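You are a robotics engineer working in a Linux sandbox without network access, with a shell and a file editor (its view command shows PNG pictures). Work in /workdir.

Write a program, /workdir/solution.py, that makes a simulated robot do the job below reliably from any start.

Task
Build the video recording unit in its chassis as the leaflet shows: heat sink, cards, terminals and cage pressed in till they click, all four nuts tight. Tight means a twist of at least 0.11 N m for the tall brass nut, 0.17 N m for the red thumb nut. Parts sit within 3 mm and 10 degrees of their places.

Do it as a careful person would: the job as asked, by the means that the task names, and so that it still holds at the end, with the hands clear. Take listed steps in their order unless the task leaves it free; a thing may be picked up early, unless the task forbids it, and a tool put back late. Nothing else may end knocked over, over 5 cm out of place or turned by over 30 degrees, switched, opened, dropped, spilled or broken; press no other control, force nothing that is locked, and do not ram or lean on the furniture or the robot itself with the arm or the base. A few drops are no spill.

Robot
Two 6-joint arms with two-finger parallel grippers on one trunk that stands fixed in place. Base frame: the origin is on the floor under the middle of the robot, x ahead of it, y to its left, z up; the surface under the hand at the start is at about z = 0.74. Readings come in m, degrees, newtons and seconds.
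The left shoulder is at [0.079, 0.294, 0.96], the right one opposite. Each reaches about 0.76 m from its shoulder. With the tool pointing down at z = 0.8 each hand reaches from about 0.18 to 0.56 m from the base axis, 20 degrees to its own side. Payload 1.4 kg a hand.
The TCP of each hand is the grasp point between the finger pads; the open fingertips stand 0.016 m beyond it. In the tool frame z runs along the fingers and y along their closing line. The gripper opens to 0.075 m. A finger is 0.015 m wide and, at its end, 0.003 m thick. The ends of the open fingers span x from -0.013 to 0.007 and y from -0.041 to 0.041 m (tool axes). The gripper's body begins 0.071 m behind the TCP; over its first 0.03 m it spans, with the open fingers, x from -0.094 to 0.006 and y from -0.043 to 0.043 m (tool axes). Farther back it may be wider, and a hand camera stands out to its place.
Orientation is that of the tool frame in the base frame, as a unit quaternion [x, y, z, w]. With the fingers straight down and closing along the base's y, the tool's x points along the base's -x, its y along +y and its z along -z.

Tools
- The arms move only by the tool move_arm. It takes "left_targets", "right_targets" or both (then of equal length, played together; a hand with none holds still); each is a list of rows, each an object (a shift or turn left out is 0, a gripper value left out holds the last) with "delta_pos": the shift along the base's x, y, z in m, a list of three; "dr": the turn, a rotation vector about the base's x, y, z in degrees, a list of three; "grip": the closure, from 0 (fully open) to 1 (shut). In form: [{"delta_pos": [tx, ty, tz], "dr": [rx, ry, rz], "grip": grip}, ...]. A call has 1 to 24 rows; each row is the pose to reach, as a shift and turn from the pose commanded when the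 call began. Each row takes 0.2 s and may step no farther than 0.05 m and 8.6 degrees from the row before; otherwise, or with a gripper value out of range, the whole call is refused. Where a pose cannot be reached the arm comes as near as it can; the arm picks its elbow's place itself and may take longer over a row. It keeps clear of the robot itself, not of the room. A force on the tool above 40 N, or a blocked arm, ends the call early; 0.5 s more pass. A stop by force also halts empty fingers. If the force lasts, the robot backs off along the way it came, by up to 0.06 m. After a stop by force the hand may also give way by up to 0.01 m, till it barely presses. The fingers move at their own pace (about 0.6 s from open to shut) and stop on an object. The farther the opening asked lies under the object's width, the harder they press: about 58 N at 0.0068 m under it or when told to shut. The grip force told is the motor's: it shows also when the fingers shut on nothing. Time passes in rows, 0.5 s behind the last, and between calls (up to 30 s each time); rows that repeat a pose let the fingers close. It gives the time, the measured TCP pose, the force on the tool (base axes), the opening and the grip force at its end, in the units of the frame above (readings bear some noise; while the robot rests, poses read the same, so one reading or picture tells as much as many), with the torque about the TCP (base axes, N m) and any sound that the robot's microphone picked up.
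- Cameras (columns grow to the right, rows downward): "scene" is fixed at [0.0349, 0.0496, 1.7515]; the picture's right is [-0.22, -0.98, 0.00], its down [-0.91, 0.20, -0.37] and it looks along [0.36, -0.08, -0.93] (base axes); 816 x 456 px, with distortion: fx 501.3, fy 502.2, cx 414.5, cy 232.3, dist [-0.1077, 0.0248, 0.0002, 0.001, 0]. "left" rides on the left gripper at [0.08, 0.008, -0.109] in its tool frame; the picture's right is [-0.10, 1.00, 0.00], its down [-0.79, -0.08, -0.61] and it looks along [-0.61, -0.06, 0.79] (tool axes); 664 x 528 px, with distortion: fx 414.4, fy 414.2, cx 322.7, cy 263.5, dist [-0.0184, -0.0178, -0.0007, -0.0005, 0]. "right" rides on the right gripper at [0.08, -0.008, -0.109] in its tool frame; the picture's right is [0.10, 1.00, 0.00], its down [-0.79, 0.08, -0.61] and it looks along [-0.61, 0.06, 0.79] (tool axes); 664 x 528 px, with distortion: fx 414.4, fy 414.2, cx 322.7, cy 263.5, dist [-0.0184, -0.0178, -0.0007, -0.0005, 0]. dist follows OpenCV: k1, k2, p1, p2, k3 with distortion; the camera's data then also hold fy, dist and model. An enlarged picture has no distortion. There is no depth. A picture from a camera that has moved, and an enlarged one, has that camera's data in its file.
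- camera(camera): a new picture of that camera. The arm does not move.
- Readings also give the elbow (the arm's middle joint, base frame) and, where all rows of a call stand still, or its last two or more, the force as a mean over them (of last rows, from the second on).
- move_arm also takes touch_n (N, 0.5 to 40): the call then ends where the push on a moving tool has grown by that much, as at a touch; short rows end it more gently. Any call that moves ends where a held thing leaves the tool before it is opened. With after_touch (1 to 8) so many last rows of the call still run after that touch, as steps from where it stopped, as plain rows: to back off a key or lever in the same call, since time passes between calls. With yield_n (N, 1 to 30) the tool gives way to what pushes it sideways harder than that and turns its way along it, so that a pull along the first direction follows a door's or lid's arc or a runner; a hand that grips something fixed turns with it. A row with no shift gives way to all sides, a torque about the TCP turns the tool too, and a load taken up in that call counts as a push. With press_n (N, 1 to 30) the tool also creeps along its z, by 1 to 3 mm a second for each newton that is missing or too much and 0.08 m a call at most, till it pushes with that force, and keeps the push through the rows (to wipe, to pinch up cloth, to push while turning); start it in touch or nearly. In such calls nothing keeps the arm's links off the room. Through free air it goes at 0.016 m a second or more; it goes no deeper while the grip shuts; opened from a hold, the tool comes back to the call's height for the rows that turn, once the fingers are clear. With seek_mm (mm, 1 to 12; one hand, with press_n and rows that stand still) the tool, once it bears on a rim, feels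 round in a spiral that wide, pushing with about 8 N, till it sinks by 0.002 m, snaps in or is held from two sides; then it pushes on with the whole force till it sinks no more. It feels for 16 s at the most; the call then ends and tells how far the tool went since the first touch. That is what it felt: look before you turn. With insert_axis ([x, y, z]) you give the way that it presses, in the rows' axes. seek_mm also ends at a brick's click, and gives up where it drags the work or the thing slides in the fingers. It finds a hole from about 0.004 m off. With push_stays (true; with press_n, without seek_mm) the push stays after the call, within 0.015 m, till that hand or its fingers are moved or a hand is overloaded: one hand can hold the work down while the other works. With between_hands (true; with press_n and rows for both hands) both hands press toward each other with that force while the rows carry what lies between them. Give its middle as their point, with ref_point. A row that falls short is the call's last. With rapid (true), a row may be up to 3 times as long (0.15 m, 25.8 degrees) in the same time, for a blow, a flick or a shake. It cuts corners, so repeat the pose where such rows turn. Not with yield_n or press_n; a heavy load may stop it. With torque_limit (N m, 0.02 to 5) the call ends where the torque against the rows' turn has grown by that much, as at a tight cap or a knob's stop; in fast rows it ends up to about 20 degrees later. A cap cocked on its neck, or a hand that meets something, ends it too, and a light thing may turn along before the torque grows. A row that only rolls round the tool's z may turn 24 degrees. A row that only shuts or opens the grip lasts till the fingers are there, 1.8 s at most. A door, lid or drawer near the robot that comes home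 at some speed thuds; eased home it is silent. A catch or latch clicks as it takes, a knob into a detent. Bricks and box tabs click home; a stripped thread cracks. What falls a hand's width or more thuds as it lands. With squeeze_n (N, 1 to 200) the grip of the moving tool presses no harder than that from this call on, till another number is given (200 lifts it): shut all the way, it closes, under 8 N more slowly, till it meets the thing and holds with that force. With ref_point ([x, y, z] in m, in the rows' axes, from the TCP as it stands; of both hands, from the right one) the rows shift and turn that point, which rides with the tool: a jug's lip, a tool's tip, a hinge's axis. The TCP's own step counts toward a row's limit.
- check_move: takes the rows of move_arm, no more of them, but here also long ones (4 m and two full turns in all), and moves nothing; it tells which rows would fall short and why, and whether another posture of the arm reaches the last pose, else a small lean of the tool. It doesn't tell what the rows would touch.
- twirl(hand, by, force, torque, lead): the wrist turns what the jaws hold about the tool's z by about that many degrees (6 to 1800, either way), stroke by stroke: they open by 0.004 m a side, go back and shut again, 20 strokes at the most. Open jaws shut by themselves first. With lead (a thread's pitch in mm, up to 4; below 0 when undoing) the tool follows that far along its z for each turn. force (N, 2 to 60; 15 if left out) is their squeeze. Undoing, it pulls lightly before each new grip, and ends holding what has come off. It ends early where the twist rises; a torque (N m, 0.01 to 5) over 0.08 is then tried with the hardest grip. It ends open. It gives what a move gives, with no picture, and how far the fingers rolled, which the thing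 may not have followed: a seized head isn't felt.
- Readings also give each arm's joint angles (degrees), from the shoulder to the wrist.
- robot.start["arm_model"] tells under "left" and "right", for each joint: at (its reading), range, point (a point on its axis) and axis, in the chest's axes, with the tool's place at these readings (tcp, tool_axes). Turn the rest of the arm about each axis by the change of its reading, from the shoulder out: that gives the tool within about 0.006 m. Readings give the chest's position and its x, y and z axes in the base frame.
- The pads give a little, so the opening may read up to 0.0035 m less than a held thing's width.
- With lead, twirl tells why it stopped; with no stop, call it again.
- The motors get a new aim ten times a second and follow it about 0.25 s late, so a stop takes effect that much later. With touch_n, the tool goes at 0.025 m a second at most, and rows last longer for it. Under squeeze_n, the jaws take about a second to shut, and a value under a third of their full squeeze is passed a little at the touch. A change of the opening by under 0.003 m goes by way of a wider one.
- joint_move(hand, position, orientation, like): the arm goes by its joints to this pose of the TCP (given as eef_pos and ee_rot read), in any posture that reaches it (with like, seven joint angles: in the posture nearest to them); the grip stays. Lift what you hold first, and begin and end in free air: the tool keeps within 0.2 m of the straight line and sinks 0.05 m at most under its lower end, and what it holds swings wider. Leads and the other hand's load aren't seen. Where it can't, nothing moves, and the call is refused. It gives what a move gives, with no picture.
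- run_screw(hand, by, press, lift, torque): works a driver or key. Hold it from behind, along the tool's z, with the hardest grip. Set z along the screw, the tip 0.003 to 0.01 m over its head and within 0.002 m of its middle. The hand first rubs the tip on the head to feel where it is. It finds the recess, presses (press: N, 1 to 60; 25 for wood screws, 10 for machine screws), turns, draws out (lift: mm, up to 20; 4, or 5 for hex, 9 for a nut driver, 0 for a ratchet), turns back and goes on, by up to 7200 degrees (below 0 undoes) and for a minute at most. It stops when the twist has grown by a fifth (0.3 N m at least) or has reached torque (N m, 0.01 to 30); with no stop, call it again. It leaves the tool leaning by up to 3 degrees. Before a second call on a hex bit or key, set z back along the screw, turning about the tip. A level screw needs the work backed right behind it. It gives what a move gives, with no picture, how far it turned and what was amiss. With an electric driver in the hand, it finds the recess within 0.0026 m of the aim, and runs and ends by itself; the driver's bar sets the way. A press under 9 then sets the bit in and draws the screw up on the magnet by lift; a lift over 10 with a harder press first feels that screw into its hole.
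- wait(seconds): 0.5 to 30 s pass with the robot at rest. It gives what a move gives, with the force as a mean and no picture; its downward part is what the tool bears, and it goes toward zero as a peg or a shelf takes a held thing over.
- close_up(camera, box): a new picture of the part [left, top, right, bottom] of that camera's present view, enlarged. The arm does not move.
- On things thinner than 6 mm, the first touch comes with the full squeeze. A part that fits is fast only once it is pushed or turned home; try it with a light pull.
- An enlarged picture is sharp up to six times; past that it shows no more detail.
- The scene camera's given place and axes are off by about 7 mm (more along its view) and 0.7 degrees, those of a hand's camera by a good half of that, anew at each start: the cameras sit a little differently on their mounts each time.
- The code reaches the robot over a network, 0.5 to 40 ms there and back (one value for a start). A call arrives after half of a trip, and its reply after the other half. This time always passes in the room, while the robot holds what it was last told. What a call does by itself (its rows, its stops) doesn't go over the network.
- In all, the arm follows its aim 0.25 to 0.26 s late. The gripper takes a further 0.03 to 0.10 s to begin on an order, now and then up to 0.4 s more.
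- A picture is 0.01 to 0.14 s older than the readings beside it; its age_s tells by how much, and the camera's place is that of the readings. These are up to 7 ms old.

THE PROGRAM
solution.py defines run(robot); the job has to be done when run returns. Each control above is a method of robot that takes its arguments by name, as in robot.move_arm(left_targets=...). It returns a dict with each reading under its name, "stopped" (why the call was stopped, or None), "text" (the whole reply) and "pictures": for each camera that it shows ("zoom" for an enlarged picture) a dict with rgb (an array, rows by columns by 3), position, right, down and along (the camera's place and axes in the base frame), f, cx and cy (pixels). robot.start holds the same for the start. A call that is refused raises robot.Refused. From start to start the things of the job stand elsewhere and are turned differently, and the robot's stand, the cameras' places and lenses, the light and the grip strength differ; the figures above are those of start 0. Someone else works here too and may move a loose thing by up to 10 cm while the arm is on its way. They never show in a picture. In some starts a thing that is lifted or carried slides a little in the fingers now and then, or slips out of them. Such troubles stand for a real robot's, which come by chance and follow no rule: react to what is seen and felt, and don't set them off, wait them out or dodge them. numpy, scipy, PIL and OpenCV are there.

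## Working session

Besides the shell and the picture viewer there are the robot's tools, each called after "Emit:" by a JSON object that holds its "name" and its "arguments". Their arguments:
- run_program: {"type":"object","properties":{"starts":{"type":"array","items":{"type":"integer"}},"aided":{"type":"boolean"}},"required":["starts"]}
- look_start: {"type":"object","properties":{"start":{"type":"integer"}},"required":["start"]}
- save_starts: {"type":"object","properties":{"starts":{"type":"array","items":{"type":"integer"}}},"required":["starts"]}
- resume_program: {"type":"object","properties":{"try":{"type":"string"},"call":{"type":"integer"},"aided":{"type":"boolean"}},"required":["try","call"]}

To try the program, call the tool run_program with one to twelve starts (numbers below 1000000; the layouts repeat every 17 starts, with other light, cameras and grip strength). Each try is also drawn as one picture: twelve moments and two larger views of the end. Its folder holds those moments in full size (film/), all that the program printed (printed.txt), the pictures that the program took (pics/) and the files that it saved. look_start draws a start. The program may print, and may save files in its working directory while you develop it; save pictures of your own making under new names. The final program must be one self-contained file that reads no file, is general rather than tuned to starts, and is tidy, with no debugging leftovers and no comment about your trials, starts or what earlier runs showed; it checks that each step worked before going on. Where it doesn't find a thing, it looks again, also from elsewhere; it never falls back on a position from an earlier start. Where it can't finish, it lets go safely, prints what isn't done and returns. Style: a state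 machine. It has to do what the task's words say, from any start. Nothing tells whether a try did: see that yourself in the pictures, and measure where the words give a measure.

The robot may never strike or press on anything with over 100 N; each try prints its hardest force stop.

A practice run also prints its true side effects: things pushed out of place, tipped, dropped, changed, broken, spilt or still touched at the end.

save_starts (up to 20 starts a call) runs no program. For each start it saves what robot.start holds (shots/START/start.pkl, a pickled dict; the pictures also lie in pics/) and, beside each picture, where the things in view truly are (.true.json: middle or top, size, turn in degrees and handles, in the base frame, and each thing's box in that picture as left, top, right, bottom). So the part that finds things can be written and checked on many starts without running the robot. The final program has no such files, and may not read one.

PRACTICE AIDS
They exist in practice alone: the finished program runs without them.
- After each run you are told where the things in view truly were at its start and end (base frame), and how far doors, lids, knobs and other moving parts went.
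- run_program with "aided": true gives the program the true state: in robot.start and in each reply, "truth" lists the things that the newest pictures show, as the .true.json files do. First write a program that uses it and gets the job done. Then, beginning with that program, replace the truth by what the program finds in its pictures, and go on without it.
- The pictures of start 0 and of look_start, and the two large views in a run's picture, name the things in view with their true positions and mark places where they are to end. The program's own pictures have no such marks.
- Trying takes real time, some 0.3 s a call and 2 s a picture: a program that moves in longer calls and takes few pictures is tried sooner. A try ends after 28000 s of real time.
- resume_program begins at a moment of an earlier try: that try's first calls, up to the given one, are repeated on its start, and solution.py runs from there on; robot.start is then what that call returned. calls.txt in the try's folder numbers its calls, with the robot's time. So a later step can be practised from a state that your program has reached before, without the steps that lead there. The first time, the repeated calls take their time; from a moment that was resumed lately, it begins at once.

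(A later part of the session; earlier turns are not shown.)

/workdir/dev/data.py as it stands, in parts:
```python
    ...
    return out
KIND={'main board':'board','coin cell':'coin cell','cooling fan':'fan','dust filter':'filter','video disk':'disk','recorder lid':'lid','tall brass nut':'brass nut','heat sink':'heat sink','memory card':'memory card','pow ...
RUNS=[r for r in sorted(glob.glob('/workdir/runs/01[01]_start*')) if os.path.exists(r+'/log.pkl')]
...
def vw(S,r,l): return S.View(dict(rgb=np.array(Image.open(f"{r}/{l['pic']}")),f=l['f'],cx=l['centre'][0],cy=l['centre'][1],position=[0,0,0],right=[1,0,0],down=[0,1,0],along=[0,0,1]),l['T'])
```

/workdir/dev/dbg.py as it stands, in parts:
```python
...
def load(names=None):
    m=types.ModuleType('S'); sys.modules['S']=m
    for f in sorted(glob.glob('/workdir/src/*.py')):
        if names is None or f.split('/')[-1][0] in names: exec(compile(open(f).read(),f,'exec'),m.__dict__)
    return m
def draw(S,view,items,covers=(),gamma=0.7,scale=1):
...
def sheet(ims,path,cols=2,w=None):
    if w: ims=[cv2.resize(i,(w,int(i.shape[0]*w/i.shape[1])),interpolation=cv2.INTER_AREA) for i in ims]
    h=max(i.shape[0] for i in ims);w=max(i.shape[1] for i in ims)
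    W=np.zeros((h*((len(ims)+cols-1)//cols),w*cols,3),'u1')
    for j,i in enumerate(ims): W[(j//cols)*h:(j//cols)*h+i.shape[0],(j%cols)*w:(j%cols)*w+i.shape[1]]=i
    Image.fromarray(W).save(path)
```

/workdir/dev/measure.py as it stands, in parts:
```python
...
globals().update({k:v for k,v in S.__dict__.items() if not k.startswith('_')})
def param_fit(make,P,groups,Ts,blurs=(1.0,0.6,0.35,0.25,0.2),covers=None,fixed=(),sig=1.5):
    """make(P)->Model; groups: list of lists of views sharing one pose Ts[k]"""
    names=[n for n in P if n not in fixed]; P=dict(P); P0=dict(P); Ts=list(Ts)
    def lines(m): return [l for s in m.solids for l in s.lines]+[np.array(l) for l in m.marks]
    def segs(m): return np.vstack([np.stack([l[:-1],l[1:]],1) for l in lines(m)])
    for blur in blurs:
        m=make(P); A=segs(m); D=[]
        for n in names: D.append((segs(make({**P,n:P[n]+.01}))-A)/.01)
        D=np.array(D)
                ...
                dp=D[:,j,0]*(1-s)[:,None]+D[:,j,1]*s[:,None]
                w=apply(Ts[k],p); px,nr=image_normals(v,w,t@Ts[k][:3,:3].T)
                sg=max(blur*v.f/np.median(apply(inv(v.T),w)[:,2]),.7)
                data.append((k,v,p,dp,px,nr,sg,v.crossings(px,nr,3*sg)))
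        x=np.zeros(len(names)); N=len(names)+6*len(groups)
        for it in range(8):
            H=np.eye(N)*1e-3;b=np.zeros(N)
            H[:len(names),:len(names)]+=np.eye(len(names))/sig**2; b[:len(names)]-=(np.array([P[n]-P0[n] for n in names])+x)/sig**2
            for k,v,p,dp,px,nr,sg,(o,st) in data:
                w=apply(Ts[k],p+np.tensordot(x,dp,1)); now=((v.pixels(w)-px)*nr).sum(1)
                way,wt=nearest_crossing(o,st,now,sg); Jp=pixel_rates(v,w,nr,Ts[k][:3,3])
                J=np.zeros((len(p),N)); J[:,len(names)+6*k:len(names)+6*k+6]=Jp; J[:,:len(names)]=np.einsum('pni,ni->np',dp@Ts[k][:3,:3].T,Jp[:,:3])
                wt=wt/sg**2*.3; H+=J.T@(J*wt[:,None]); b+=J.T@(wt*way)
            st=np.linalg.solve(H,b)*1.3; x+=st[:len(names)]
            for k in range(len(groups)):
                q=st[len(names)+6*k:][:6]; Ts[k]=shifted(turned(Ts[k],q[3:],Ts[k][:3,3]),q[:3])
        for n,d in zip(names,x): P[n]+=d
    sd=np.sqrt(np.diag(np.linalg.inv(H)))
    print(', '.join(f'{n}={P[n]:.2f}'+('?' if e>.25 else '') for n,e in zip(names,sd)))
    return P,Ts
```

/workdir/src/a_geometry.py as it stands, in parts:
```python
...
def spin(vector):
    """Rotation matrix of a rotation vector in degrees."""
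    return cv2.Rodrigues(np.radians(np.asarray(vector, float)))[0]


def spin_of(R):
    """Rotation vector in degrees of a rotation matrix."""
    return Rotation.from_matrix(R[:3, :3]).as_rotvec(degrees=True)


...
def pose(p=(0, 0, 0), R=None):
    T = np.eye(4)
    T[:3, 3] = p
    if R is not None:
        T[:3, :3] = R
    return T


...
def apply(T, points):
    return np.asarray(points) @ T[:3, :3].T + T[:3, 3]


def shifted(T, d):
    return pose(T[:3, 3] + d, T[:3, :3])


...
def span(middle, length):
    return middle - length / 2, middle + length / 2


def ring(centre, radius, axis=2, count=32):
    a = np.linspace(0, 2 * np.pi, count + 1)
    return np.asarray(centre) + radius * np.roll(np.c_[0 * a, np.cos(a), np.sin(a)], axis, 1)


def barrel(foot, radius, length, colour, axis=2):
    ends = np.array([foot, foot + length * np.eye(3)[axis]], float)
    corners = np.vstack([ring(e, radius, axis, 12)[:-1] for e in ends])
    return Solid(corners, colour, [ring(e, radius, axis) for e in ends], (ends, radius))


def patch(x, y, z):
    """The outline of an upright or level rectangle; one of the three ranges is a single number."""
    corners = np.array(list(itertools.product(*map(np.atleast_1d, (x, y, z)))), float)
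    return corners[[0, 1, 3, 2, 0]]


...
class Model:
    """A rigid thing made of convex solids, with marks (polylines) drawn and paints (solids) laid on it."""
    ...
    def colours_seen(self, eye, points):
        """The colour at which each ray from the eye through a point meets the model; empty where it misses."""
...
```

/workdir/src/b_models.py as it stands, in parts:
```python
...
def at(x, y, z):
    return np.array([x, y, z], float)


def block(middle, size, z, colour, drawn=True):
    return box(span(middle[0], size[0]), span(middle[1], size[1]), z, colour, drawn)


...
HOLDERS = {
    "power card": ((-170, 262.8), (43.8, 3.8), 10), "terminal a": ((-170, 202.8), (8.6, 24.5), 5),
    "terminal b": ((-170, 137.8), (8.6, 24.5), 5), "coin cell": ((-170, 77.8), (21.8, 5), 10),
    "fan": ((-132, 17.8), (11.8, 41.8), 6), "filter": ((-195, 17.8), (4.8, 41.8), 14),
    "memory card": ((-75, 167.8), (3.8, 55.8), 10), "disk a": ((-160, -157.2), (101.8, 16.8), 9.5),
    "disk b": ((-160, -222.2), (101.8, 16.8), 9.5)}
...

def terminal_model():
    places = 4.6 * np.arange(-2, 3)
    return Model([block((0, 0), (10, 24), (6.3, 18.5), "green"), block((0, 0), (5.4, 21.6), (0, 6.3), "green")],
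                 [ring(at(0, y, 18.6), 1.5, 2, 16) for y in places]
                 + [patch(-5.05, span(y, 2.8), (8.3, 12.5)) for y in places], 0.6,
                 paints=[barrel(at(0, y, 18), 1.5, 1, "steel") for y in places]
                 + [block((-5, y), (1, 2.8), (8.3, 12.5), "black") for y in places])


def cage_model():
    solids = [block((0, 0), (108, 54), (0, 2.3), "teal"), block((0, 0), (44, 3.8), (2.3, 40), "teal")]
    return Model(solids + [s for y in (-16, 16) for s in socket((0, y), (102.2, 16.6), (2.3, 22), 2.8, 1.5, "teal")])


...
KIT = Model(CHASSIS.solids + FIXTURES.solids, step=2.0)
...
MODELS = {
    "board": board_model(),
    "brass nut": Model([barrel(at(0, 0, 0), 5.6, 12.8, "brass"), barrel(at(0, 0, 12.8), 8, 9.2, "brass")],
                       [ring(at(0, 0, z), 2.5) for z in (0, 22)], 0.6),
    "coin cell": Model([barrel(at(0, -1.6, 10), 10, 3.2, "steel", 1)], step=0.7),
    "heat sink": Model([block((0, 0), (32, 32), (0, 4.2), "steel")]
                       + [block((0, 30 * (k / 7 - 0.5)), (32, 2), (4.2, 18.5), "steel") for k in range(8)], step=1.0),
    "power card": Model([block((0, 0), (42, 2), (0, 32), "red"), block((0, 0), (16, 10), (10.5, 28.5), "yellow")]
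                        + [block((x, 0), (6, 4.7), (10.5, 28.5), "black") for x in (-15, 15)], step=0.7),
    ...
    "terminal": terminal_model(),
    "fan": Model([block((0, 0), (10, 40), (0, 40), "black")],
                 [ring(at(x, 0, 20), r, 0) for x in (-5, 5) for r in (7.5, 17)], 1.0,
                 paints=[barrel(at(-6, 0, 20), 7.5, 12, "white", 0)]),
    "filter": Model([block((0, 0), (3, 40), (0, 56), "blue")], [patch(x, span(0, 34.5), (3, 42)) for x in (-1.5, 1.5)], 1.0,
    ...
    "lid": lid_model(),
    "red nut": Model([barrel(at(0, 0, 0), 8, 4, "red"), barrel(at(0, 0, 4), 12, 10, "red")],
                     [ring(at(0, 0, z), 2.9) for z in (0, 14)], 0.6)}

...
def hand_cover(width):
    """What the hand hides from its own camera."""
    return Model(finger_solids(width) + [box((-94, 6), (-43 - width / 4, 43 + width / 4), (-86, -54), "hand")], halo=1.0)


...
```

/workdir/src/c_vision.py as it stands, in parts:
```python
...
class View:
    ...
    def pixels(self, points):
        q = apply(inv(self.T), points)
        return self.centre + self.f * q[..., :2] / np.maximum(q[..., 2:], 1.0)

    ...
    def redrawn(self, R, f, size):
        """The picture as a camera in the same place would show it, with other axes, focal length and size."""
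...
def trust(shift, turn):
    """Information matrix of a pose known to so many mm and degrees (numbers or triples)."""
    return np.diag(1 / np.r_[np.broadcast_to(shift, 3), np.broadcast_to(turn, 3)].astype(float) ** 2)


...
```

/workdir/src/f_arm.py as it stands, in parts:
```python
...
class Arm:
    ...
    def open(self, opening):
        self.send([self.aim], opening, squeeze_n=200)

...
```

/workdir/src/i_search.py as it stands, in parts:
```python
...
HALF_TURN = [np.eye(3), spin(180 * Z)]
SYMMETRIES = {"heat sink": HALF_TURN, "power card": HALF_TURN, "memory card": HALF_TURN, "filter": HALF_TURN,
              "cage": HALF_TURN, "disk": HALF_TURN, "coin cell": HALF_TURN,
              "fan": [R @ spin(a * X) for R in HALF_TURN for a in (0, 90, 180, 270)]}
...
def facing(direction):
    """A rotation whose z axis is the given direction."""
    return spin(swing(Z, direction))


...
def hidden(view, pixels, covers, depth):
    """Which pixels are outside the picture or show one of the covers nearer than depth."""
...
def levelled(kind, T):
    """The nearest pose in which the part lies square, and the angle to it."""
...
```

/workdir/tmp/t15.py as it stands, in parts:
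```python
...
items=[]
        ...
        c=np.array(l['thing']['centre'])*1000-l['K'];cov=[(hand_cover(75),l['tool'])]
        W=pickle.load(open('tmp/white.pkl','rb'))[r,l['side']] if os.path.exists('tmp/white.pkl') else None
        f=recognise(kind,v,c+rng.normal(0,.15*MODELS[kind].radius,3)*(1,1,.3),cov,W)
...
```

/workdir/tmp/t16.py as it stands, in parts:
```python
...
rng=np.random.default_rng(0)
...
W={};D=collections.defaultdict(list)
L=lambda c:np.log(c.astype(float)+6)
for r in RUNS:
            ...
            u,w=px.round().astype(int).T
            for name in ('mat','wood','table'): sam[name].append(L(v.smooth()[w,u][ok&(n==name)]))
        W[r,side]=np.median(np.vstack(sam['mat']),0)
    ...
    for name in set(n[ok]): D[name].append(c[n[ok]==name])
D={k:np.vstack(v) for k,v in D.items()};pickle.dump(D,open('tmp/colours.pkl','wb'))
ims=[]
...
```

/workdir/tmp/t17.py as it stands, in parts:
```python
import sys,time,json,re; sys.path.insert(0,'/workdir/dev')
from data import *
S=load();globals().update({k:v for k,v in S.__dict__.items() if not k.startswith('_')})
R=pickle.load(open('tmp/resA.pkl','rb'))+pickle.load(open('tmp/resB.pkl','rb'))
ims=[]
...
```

View /workdir/tmp/a.png

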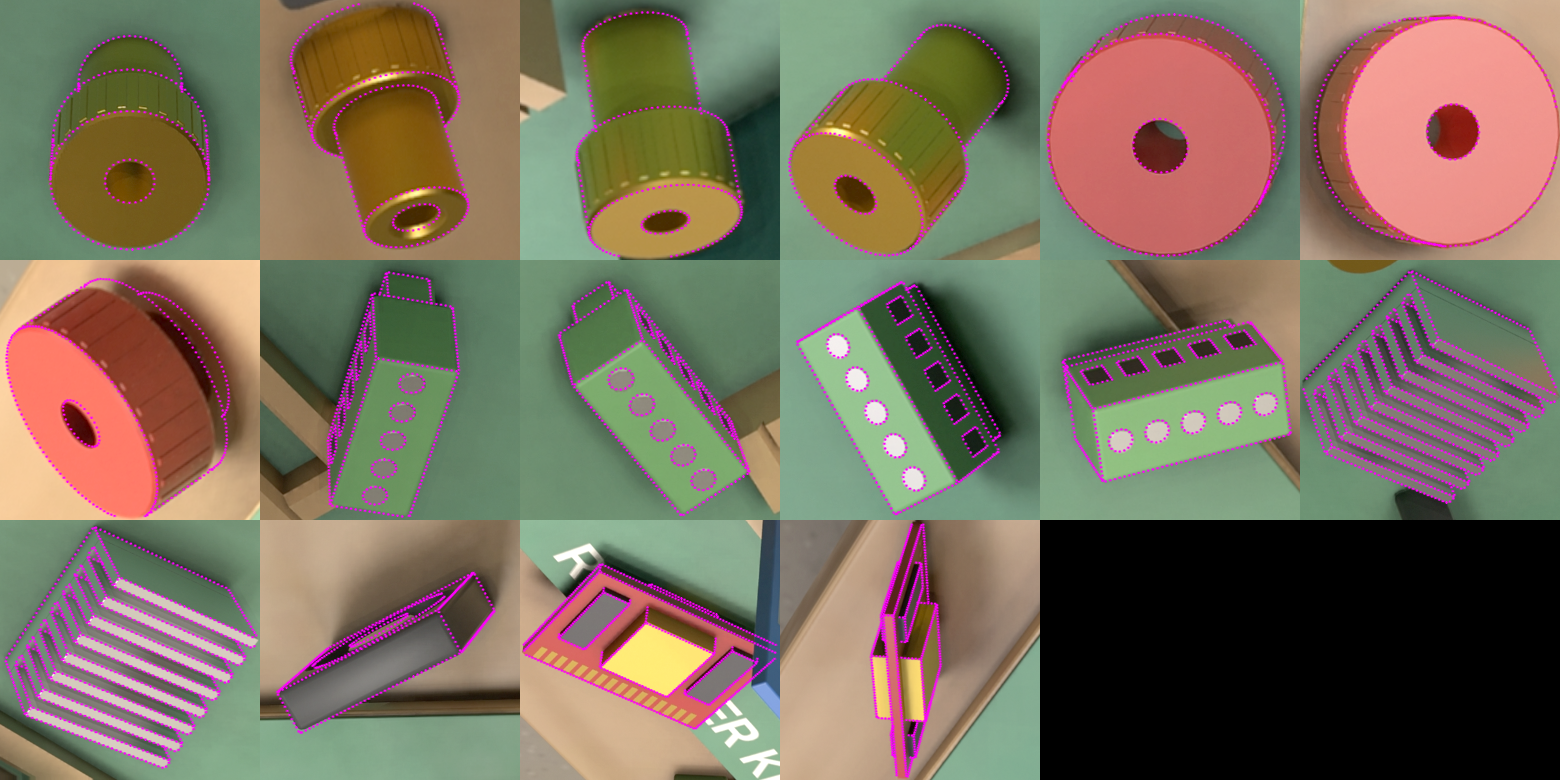

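```bash
cd /workdir; python - <<'EOF'
s=open('/workdir/dev/measure.py').read()
s=s.replace("fixed=(),sig=1.5):","fixed=(),sig=1.5,level=False):").replace("    def lines(m)","    T0=list(Ts)\n    def lines(m)")
s=s.replace("            for k,v,p,dp,px,nr,sg,(o,st) in data:","""            for k in range(len(groups)):
                if level:
                    i=len(names)+6*k;I=np.diag([0,0,1/.6**2,1/.25**2,1/.25**2,1e-2]);H[i:i+6,i:i+6]+=I;b[i:i+6]-=I@np.r_[Ts[k][:3,3]-T0[k][:3,3],spin_of(Ts[k][:3,:3]@T0[k][:3,:3].T)]
            for k,v,p,dp,px,nr,sg,(o,st) in data:""")
open('/workdir/dev/measure.py','w').write(s)
EOF
cat > tmp/t18.py <<'EOF'
import sys,time,json,re; sys.path.insert(0,'/workdir/dev')
import measure
from data import *
S=load();globals().update({k:v for k,v in S.__dict__.items() if not k.startswith('_')})
R=pickle.load(open('tmp/resA.pkl','rb'))+pickle.load(open('tmp/resB.pkl','rb'))
def go(kind,make,P,n=22,**kw):
    G=[];Ts=[];C=[]
    for x in R:
        t=x['l']['thing']
        if x['kind']!=kind or x['e'][0]>13 or x['e'][1]>5 or x['score']<.55 or t['tilt'] not in(0,90,180): continue
        v=vw(S,x['run'],x['l']);m=MODELS[kind];T,_=levelled(kind,x['T']);c=apply(T,m.middle);w=c-v.T[:3,3]
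        z=(t['centre'][2]*1000-750);low=apply(T,m.corners)[:,2].min();h=c[2]-low;g=min((-10,0,7.7),key=lambda g:abs(g+h-z))
        T=shifted(T,w/w[2]*(g-low));G.append([v]);Ts.append(T);C.append([(hand_cover(75),x['l']['tool'])])
    print(kind,len(G),end=': ');return measure.param_fit(make,P,G[:n],Ts[:n],covers=C,level=True,blurs=(.6,.4,.3,.2,.2),**kw)
go('brass nut',lambda p:Model([barrel(at(0,0,0),p['r0'],p['h0'],'brass'),barrel(at(0,0,p['h0']),p['r1'],p['h']-p['h0'],'brass')],[ring(at(0,0,z),p['hole']) for z in (0,p['h'])],.6),dict(r0=5.5,h0=13,r1=7.8,h=22,hole=2.4),fixed=('h',))
go('red nut',lambda p:Model([barrel(at(0,0,0),p['r0'],p['h0'],'brass'),barrel(at(0,0,p['h0']),p['r1'],p['h']-p['h0'],'brass')],[ring(at(0,0,z),p['hole']) for z in (0,p['h'])],.6),dict(r0=6,h0=5,r1=11.8,h=14,hole=2.9),fixed=('h',))
def term(p):
    pl=p['pitch']*np.arange(-2,3)
    return Model([block((0,0),(p['a'],p['b']),(p['f'],p['h']),'green'),block((0,0),(p['fa'],p['fb']),(0,p['f']),'green')],[ring(at(0,y,p['h']+.1),p['r'],2,16) for y in pl]+[patch(s*(p['a']/2+.05),span(y,p['w']),(p['z0'],p['z1'])) for y in pl for s in(-1,1)],.6)
go('terminal',term,dict(pitch=4.6,a=10,b=24,f=6.3,h=18.5,fa=5.4,fb=21.6,r=1.5,w=2.8,z0=8.3,z1=12.5),n=30)
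go('fan',lambda p:Model([block((0,0),(p['a'],p['b']),(20-p['b']/2,20+p['b']/2),'black')],[ring(at(s*(p['a']/2+.02),0,20),p[r],0) for s in(-1,1) for r in('r0','r1')],1),dict(a=10,b=40,r0=7.5,r1=17))
go('heat sink',lambda p:Model([block((0,0),(p['a'],p['b']),(0,p['f']),'steel')]+[block((0,(p['b']-p['t'])*(k/7-.5)),(p['a'],p['t']),(p['f'],p['h']),'steel') for k in range(8)],step=1),dict(a=32,b=32,f=4.2,t=2,h=18.5))
go('power card',lambda p:Model([block((0,0),(p['a'],p['t']),(0,p['h']),'red'),block((0,0),(p['ya'],p['yt']),(p['z0'],p['z1']),'yellow')]+[block((s*p['cx'],0),(p['ca'],p['ct']),(p['c0'],p['c1']),'black') for s in(-1,1)],step=.7),dict(a=42,t=2,h=32,ya=16,yt=10,z0=10.5,z1=28.5,cx=15,ca=6,ct=4.7,c0=10.5,c1=28.5))
ims=[]
for x in [x for x in R if x['kind']=='terminal' and x['e'][2]>170][:6]+[x for x in R if x['kind']=='red nut' and x['l']['thing']['tilt']>10]+[x for x in R if x['kind']=='red nut' and not x['ok']]:
    v=vw(S,x['run'],x['l']);m=MODELS[x['kind']];c=np.array(x['l']['thing']['centre'])*1000-x['l']['K']
    v=v.redrawn(v.T[:3,:3]@facing(v.T[:3,:3].T@(c-v.T[:3,3])),100/m.radius*np.linalg.norm(c-v.T[:3,3]),260)
    ims.append(draw(S,v,[(m,x['T'])]))
sheet(ims,'tmp/a.png',6)
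EOF
rm -f tmp/a.png; OMP_NUM_THREADS=1 python tmp/t18.py
```

```text
brass nut 40: r0=5.49, h0=13.00, r1=7.73, hole=2.35
red nut 12: r0=5.74, h0=5.02, r1=11.79, hole=2.84
terminal 32: pitch=4.53, a=9.81, b=23.73, f=6.04, h=18.08, fa=6.03, fb=22.09, r=1.50, w=2.77, z0=8.20, z1=12.17
fan 4: a=9.06, b=39.70, r0=7.82, r1=18.59
heat sink 10: a=31.97, b=32.05, f=4.34, t=1.95, h=18.29
power card 11: a=42.12, t=2.01, h=31.85, ya=15.96, yt=9.86, z0=10.82, z1=28.78, cx=15.04, ca=5.86, ct=4.66, c0=10.82, c1=28.74
```

View /workdir/tmp/a.png

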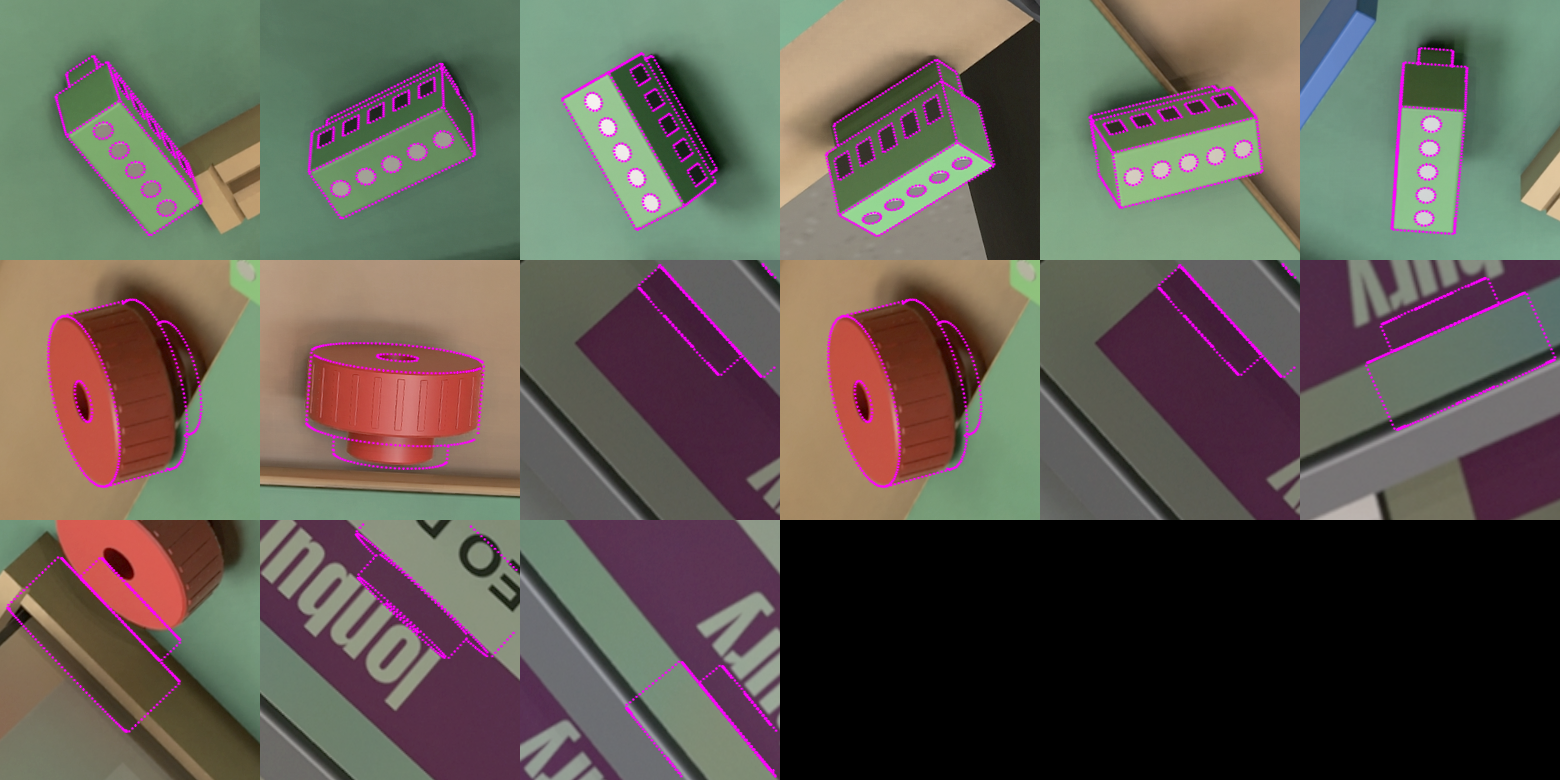

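```bash
cd /workdir; python - <<'EOF'
s=open('/workdir/src/b_models.py').read()
a=s.index("def terminal_model");b=s.index("def cage_model")
s=s[:a]+'''def terminal_model():
    places = 4.52 * np.arange(-2, 3)
    return Model([block((0, 0), (9.85, 23.8), (6, 18.1), "green"), block((0, 0), (6, 22), (0, 6), "green")],
                 [ring(at(0, y, 18.2), 1.5, 2, 16) for y in places]
                 + [patch(x, span(y, 2.8), (8.2, 12.2)) for y in places for x in (-5, 5)], 0.6,
                 paints=[barrel(at(0, y, 17.5), 1.5, 1, "steel") for y in places]
                 + [block((0, y), (11, 2.8), (8.2, 12.2), "black") for y in places])


'''+s[b:]
s=s.replace('barrel(at(0, 0, 0), 5.6, 12.8, "brass"), barrel(at(0, 0, 12.8), 8, 9.2, "brass")','barrel(at(0, 0, 0), 5.5, 13, "brass"), barrel(at(0, 0, 13), 7.75, 9, "brass")').replace("ring(at(0, 0, z), 2.5) for z in (0, 22)","ring(at(0, 0, z), 2.35) for z in (0, 22)")
s=s.replace('barrel(at(0, 0, 0), 8, 4, "red"), barrel(at(0, 0, 4), 12, 10, "red")','barrel(at(0, 0, 0), 5.8, 5, "red"), barrel(at(0, 0, 5), 11.8, 9, "red")').replace("2.9) for z in (0, 14)","2.85) for z in (0, 14)")
s=s.replace('(2, 54)','(2, 54)').replace('(0, 4.2), "steel"','(0, 4.3), "steel"').replace('(4.2, 18.5), "steel"','(4.3, 18.3), "steel"').replace("(10.5, 28.5)","(10.8, 28.8)")
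s=s.replace('block((0, 0), (10, 40), (0, 40), "black")','block((0, 0), (9.5, 39.7), (0.15, 39.85), "black")').replace("for x in (-5, 5) for r in (7.5, 17)","for x in (-4.85, 4.85) for r in (7.8, 18.5)").replace("20), 7.5, 12","20), 7.8, 12")
open('/workdir/src/b_models.py','w').write(s)
s=open('/workdir/src/i_search.py').read()
s=s.replace('"cage": HALF_TURN, "disk"','"terminal": HALF_TURN, "cage": HALF_TURN, "disk"')
open('/workdir/src/i_search.py','w').write(s)
s=open('/workdir/tmp/t16.py').read()
s=s.replace("astype(float)+6","astype(float)+10").replace("for name in ('mat','wood','table')","extra.append((r,l,v))\n            for name in ('mat','wood','table')").replace("W={};","W={};extra=[];")
s=s.replace("D={k:np.vstack","""HK={'coin cell':'coin cell','filter':'filter','memory card':'memory card','disk a':'disk','disk b':'disk'}
for r,l,v in extra:
    cov=[(hand_cover(75),l['tool']),(KIT,HERE)]+[(MODELS[k],pose((*HOLDERS[h][0],0))) for h,k in HK.items()]
    todo=[(MODELS[k],pose((*HOLDERS[h][0],0))) for h,k in HK.items()]+[(MODELS['lid'],pose(np.array(t['centre'])*1000-l['K']-(0,0,41),spin((t['yaw']+90)*Z))) for t in l['truth'] if t['name']=='recorder lid']
    for m,T in todo:
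        cv=[c for c in cov if not(c[0] is m and np.allclose(c[1],T))]
        f=fit(m,[v],T,trust(1.5,1.5),(1.5,1,.6),cv)
        if f.score<.55 or f.count<40: continue
        T=f.T;eye=v.T[:3,3];mid=apply(T,m.middle)
        P=mid+np.c_[rng.uniform(-1,1,(400,2))*m.radius,np.zeros(400)]@facing(mid-eye).T
        n=m.colours_seen(apply(inv(T),eye),apply(inv(T),P));px=v.pixels(P);ok=(n!='')&~hidden(v,px,cv,(mid-eye)@v.T[:3,2])
        u,w=px[ok].round().astype(int).T;c=L(v.rgb[w,u])-W[r,l['side']]
        for name in set(n[ok]): D[name].append(c[n[ok]==name])
D={k:np.vstack""")
s=s[:s.index("ims=[]")]+'''
def gmm(f,k):
    rg=np.random.default_rng(1);best=None
    for rep in range(5):
        mu=f[rg.choice(len(f),k)];sd=np.tile(f.std(0),(k,1));w=np.ones(k)/k
        for it in range(60):
            p=w*np.exp(-.5*(((f[:,None]-mu)/sd)**2).sum(2))/sd.prod(1)/15.75;tot=p.sum(1)+.12/5;g=p/tot[:,None]
            n=g.sum(0)+1e-6;mu=g.T@f/n[:,None];sd=np.sqrt((g[:,:,None]*(f[:,None]-mu)**2).sum(0)/n[:,None]+np.array([.025,.025,.15])**2);w=.88*n/n.sum()
        ll=np.log(tot).mean()
        if best is None or ll>best[0]: best=(ll,w/.88,mu,sd)
    return best
for k,n in dict(mat=1,table=1,wood=2,green=2,pcb=2,brass=4,yellow=2,red=3,teal=3,blue=2,steel=3,black=2,white=1,label=3).items():
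    c=D[k];c=c[rng.permutation(len(c))[:5000]];f=np.c_[c[:,0]-c[:,1],c[:,2]-c[:,1],c.mean(1)]
    ll,w,mu,sd=gmm(f,n)
    print('    "%s": [%s],'%(k,', '.join('(%s)'%', '.join('%g'%round(x,2) for x in (a,*b,*c)) for a,b,c in zip(w,mu,sd))),'#',len(D[k]))
'''
open('/workdir/tmp/t16.py','w').write(s)
EOF
sed -i "s/W=pickle.load(open('tmp\/white.pkl','rb'))\[r,l\['side'\]\] if os.path.exists('tmp\/white.pkl') else None/W=pickle.load(open('tmp\/white.pkl','rb'))[r,l['side']]/" tmp/t15.py
export OMP_NUM_THREADS=1; python tmp/t15.py A board 'brass nut' 'coin cell' fan filter 'heat sink' > tmp/oA 2>&1 & python tmp/t15.py B cage 'memory card' 'power card' 'red nut' terminal >tmp/oB; wait;  cut -c1-90 tmp/oA tmp/oB; python tmp/t16.py | tail -14
```

```text
board 14/14 1.0s score [0.71 0.78 0.79] colour [0. 0. 0.]
brass nut 42/46 0.4s score [0.51 0.74 0.77] colour [0. 0. 0.] 13/10(3,9,0;0.87,0.0) 2/02(1
coin cell 1/2 0.4s score [0.57 0.57 0.57] colour [0. 0. 0.] 0/01(14,0,0;0.53,0.0)
fan 11/16 0.4s score [0.66 0.67 0.73] colour [0. 0. 0.] 16/02(81,70,0;0.64,0.0) 3/07(9,13,
filter 0/5 0.5s score [0. 0. 0.] colour [0. 0. 0.] 16/03(9,90,0;0.49,0.0) 0/02(1,180,0;0.7
heat sink 12/19 0.7s score [0.7  0.8  0.86] colour [0. 0. 0.] 16/17(3,15,2;0.68,0.0) 0/15(
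cage 7/15 0.8s score [0.8  0.83 0.85] colour [0. 0. 0.] 16/07(26,48,0;0.42,0.0) 6/03(34,50
memory card 3/4 0.7s score [0.69 0.7  0.7 ] colour [0. 0. 0.] 0/29(31,30,6;0.45,0.0)
power card 15/16 0.8s score [0.79 0.82 0.86] colour [0. 0. 0.] 2/15(12,2,0;0.89,0.0)
red nut 13/19 0.5s score [0.55 0.74 0.81] colour [0. 0. 0.] 6/04(10,109,0;0.61,0.0) 0/11(4
terminal 41/44 0.6s score [0.58 0.74 0.79] colour [0. 0. 0.] 13/12(5,14,0;0.75,0.0) 2/03(1
    "mat": [(1, -0, -0, -0.02, 0.04, 0.03, 0.2)], # 24044
    "table": [(1, 0.56, -0.03, 0.06, 0.04, 0.05, 0.22)], # 9925
    "wood": [(0.25, 0.35, -0.13, -0.64, 0.14, 0.09, 0.44), (0.75, 0.54, -0.08, -0.02, 0.04, 0.05, 0.32)], # 2275
    "green": [(0.41, -0.08, -0.31, -0.85, 0.14, 0.06, 0.34), (0.59, -0.03, -0.21, 0, 0.06, 0.07, 0.24)], # 21957
    "pcb": [(0.19, 0.08, 0.03, -0.29, 0.13, 0.09, 0.45), (0.81, -0.31, -0.2, -0.54, 0.12, 0.06, 0.25)], # 4672
    "brass": [(0.17, 0.76, -1.04, -0.95, 0.07, 0.25, 0.29), (0.44, 0.62, -0.78, -0.46, 0.04, 0.1, 0.34), (0.07, 0.47, -0.53, 0.46, 0.07, 0.11, 0.21), (0.32, 0.25, -0.89, -0.96, 0.09, 0.19, 0.25)], # 25170
    "yellow": [(0.79, 0.53, -0.72, 0.14, 0.03, 0.2, 0.28), (0.21, 0.67, -0.86, -0.86, 0.11, 0.18, 0.36)], # 2244
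    "red": [(0.29, 0.99, 0.21, 0.08, 0.2, 0.03, 0.24), (0.26, 1.13, -0.05, -0.93, 0.24, 0.07, 0.34), (0.45, 1.43, 0.13, -0.33, 0.1, 0.05, 0.23)], # 14218
    "teal": [(0.3, -0.33, 0.11, -1.08, 0.09, 0.06, 0.29), (0.39, -0.57, 0.26, -1.24, 0.12, 0.05, 0.33), (0.31, -0.21, 0.26, -0.22, 0.17, 0.03, 0.28)], # 4950
    "blue": [(0.17, 0.53, -0.07, -0.22, 0.04, 0.08, 0.35), (0.83, -0, 0.63, -0.47, 0.13, 0.14, 0.38)], # 4081
    "steel": [(0.16, 0.52, -0.07, -0.39, 0.06, 0.08, 0.31), (0.62, 0.35, 0.2, -0.13, 0.04, 0.05, 0.57), (0.22, 0.14, 0.03, -0.34, 0.15, 0.05, 0.3)], # 17273
    "black": [(0.4, 0.29, 0.08, -1.09, 0.15, 0.09, 0.48), (0.6, 0.37, 0.24, -0.57, 0.03, 0.04, 0.31)], # 24100
    "white": [(1, 0.34, 0.15, 0.08, 0.06, 0.06, 0.44)], # 976
    "label": [(0.73, 0.31, 0.08, -0.27, 0.1, 0.07, 0.29), (0.13, 0.53, 0.13, -0.55, 0.1, 0.21, 0.34), (0.14, 1, 0.69, -0.92, 0.1, 0.09, 0.23)], # 8125
```

```bash
cd /workdir; ls; wc -l src/*.py dev/*.py
```

```text
dev
pics
runs
shots
solution.py
src
start0
tmp
  249 src/a_geometry.py
  161 src/b_models.py
  218 src/c_vision.py
   52 src/d_kinematics.py
  121 src/e_world.py
  200 src/f_arm.py
   84 src/g_motion.py
   74 src/h_sight.py
  165 src/i_search.py
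   61 dev/collect.py
   23 dev/data.py
   25 dev/dbg.py
   46 dev/k0.py
   34 dev/k1.py
   44 dev/measure.py
 1557 total
```

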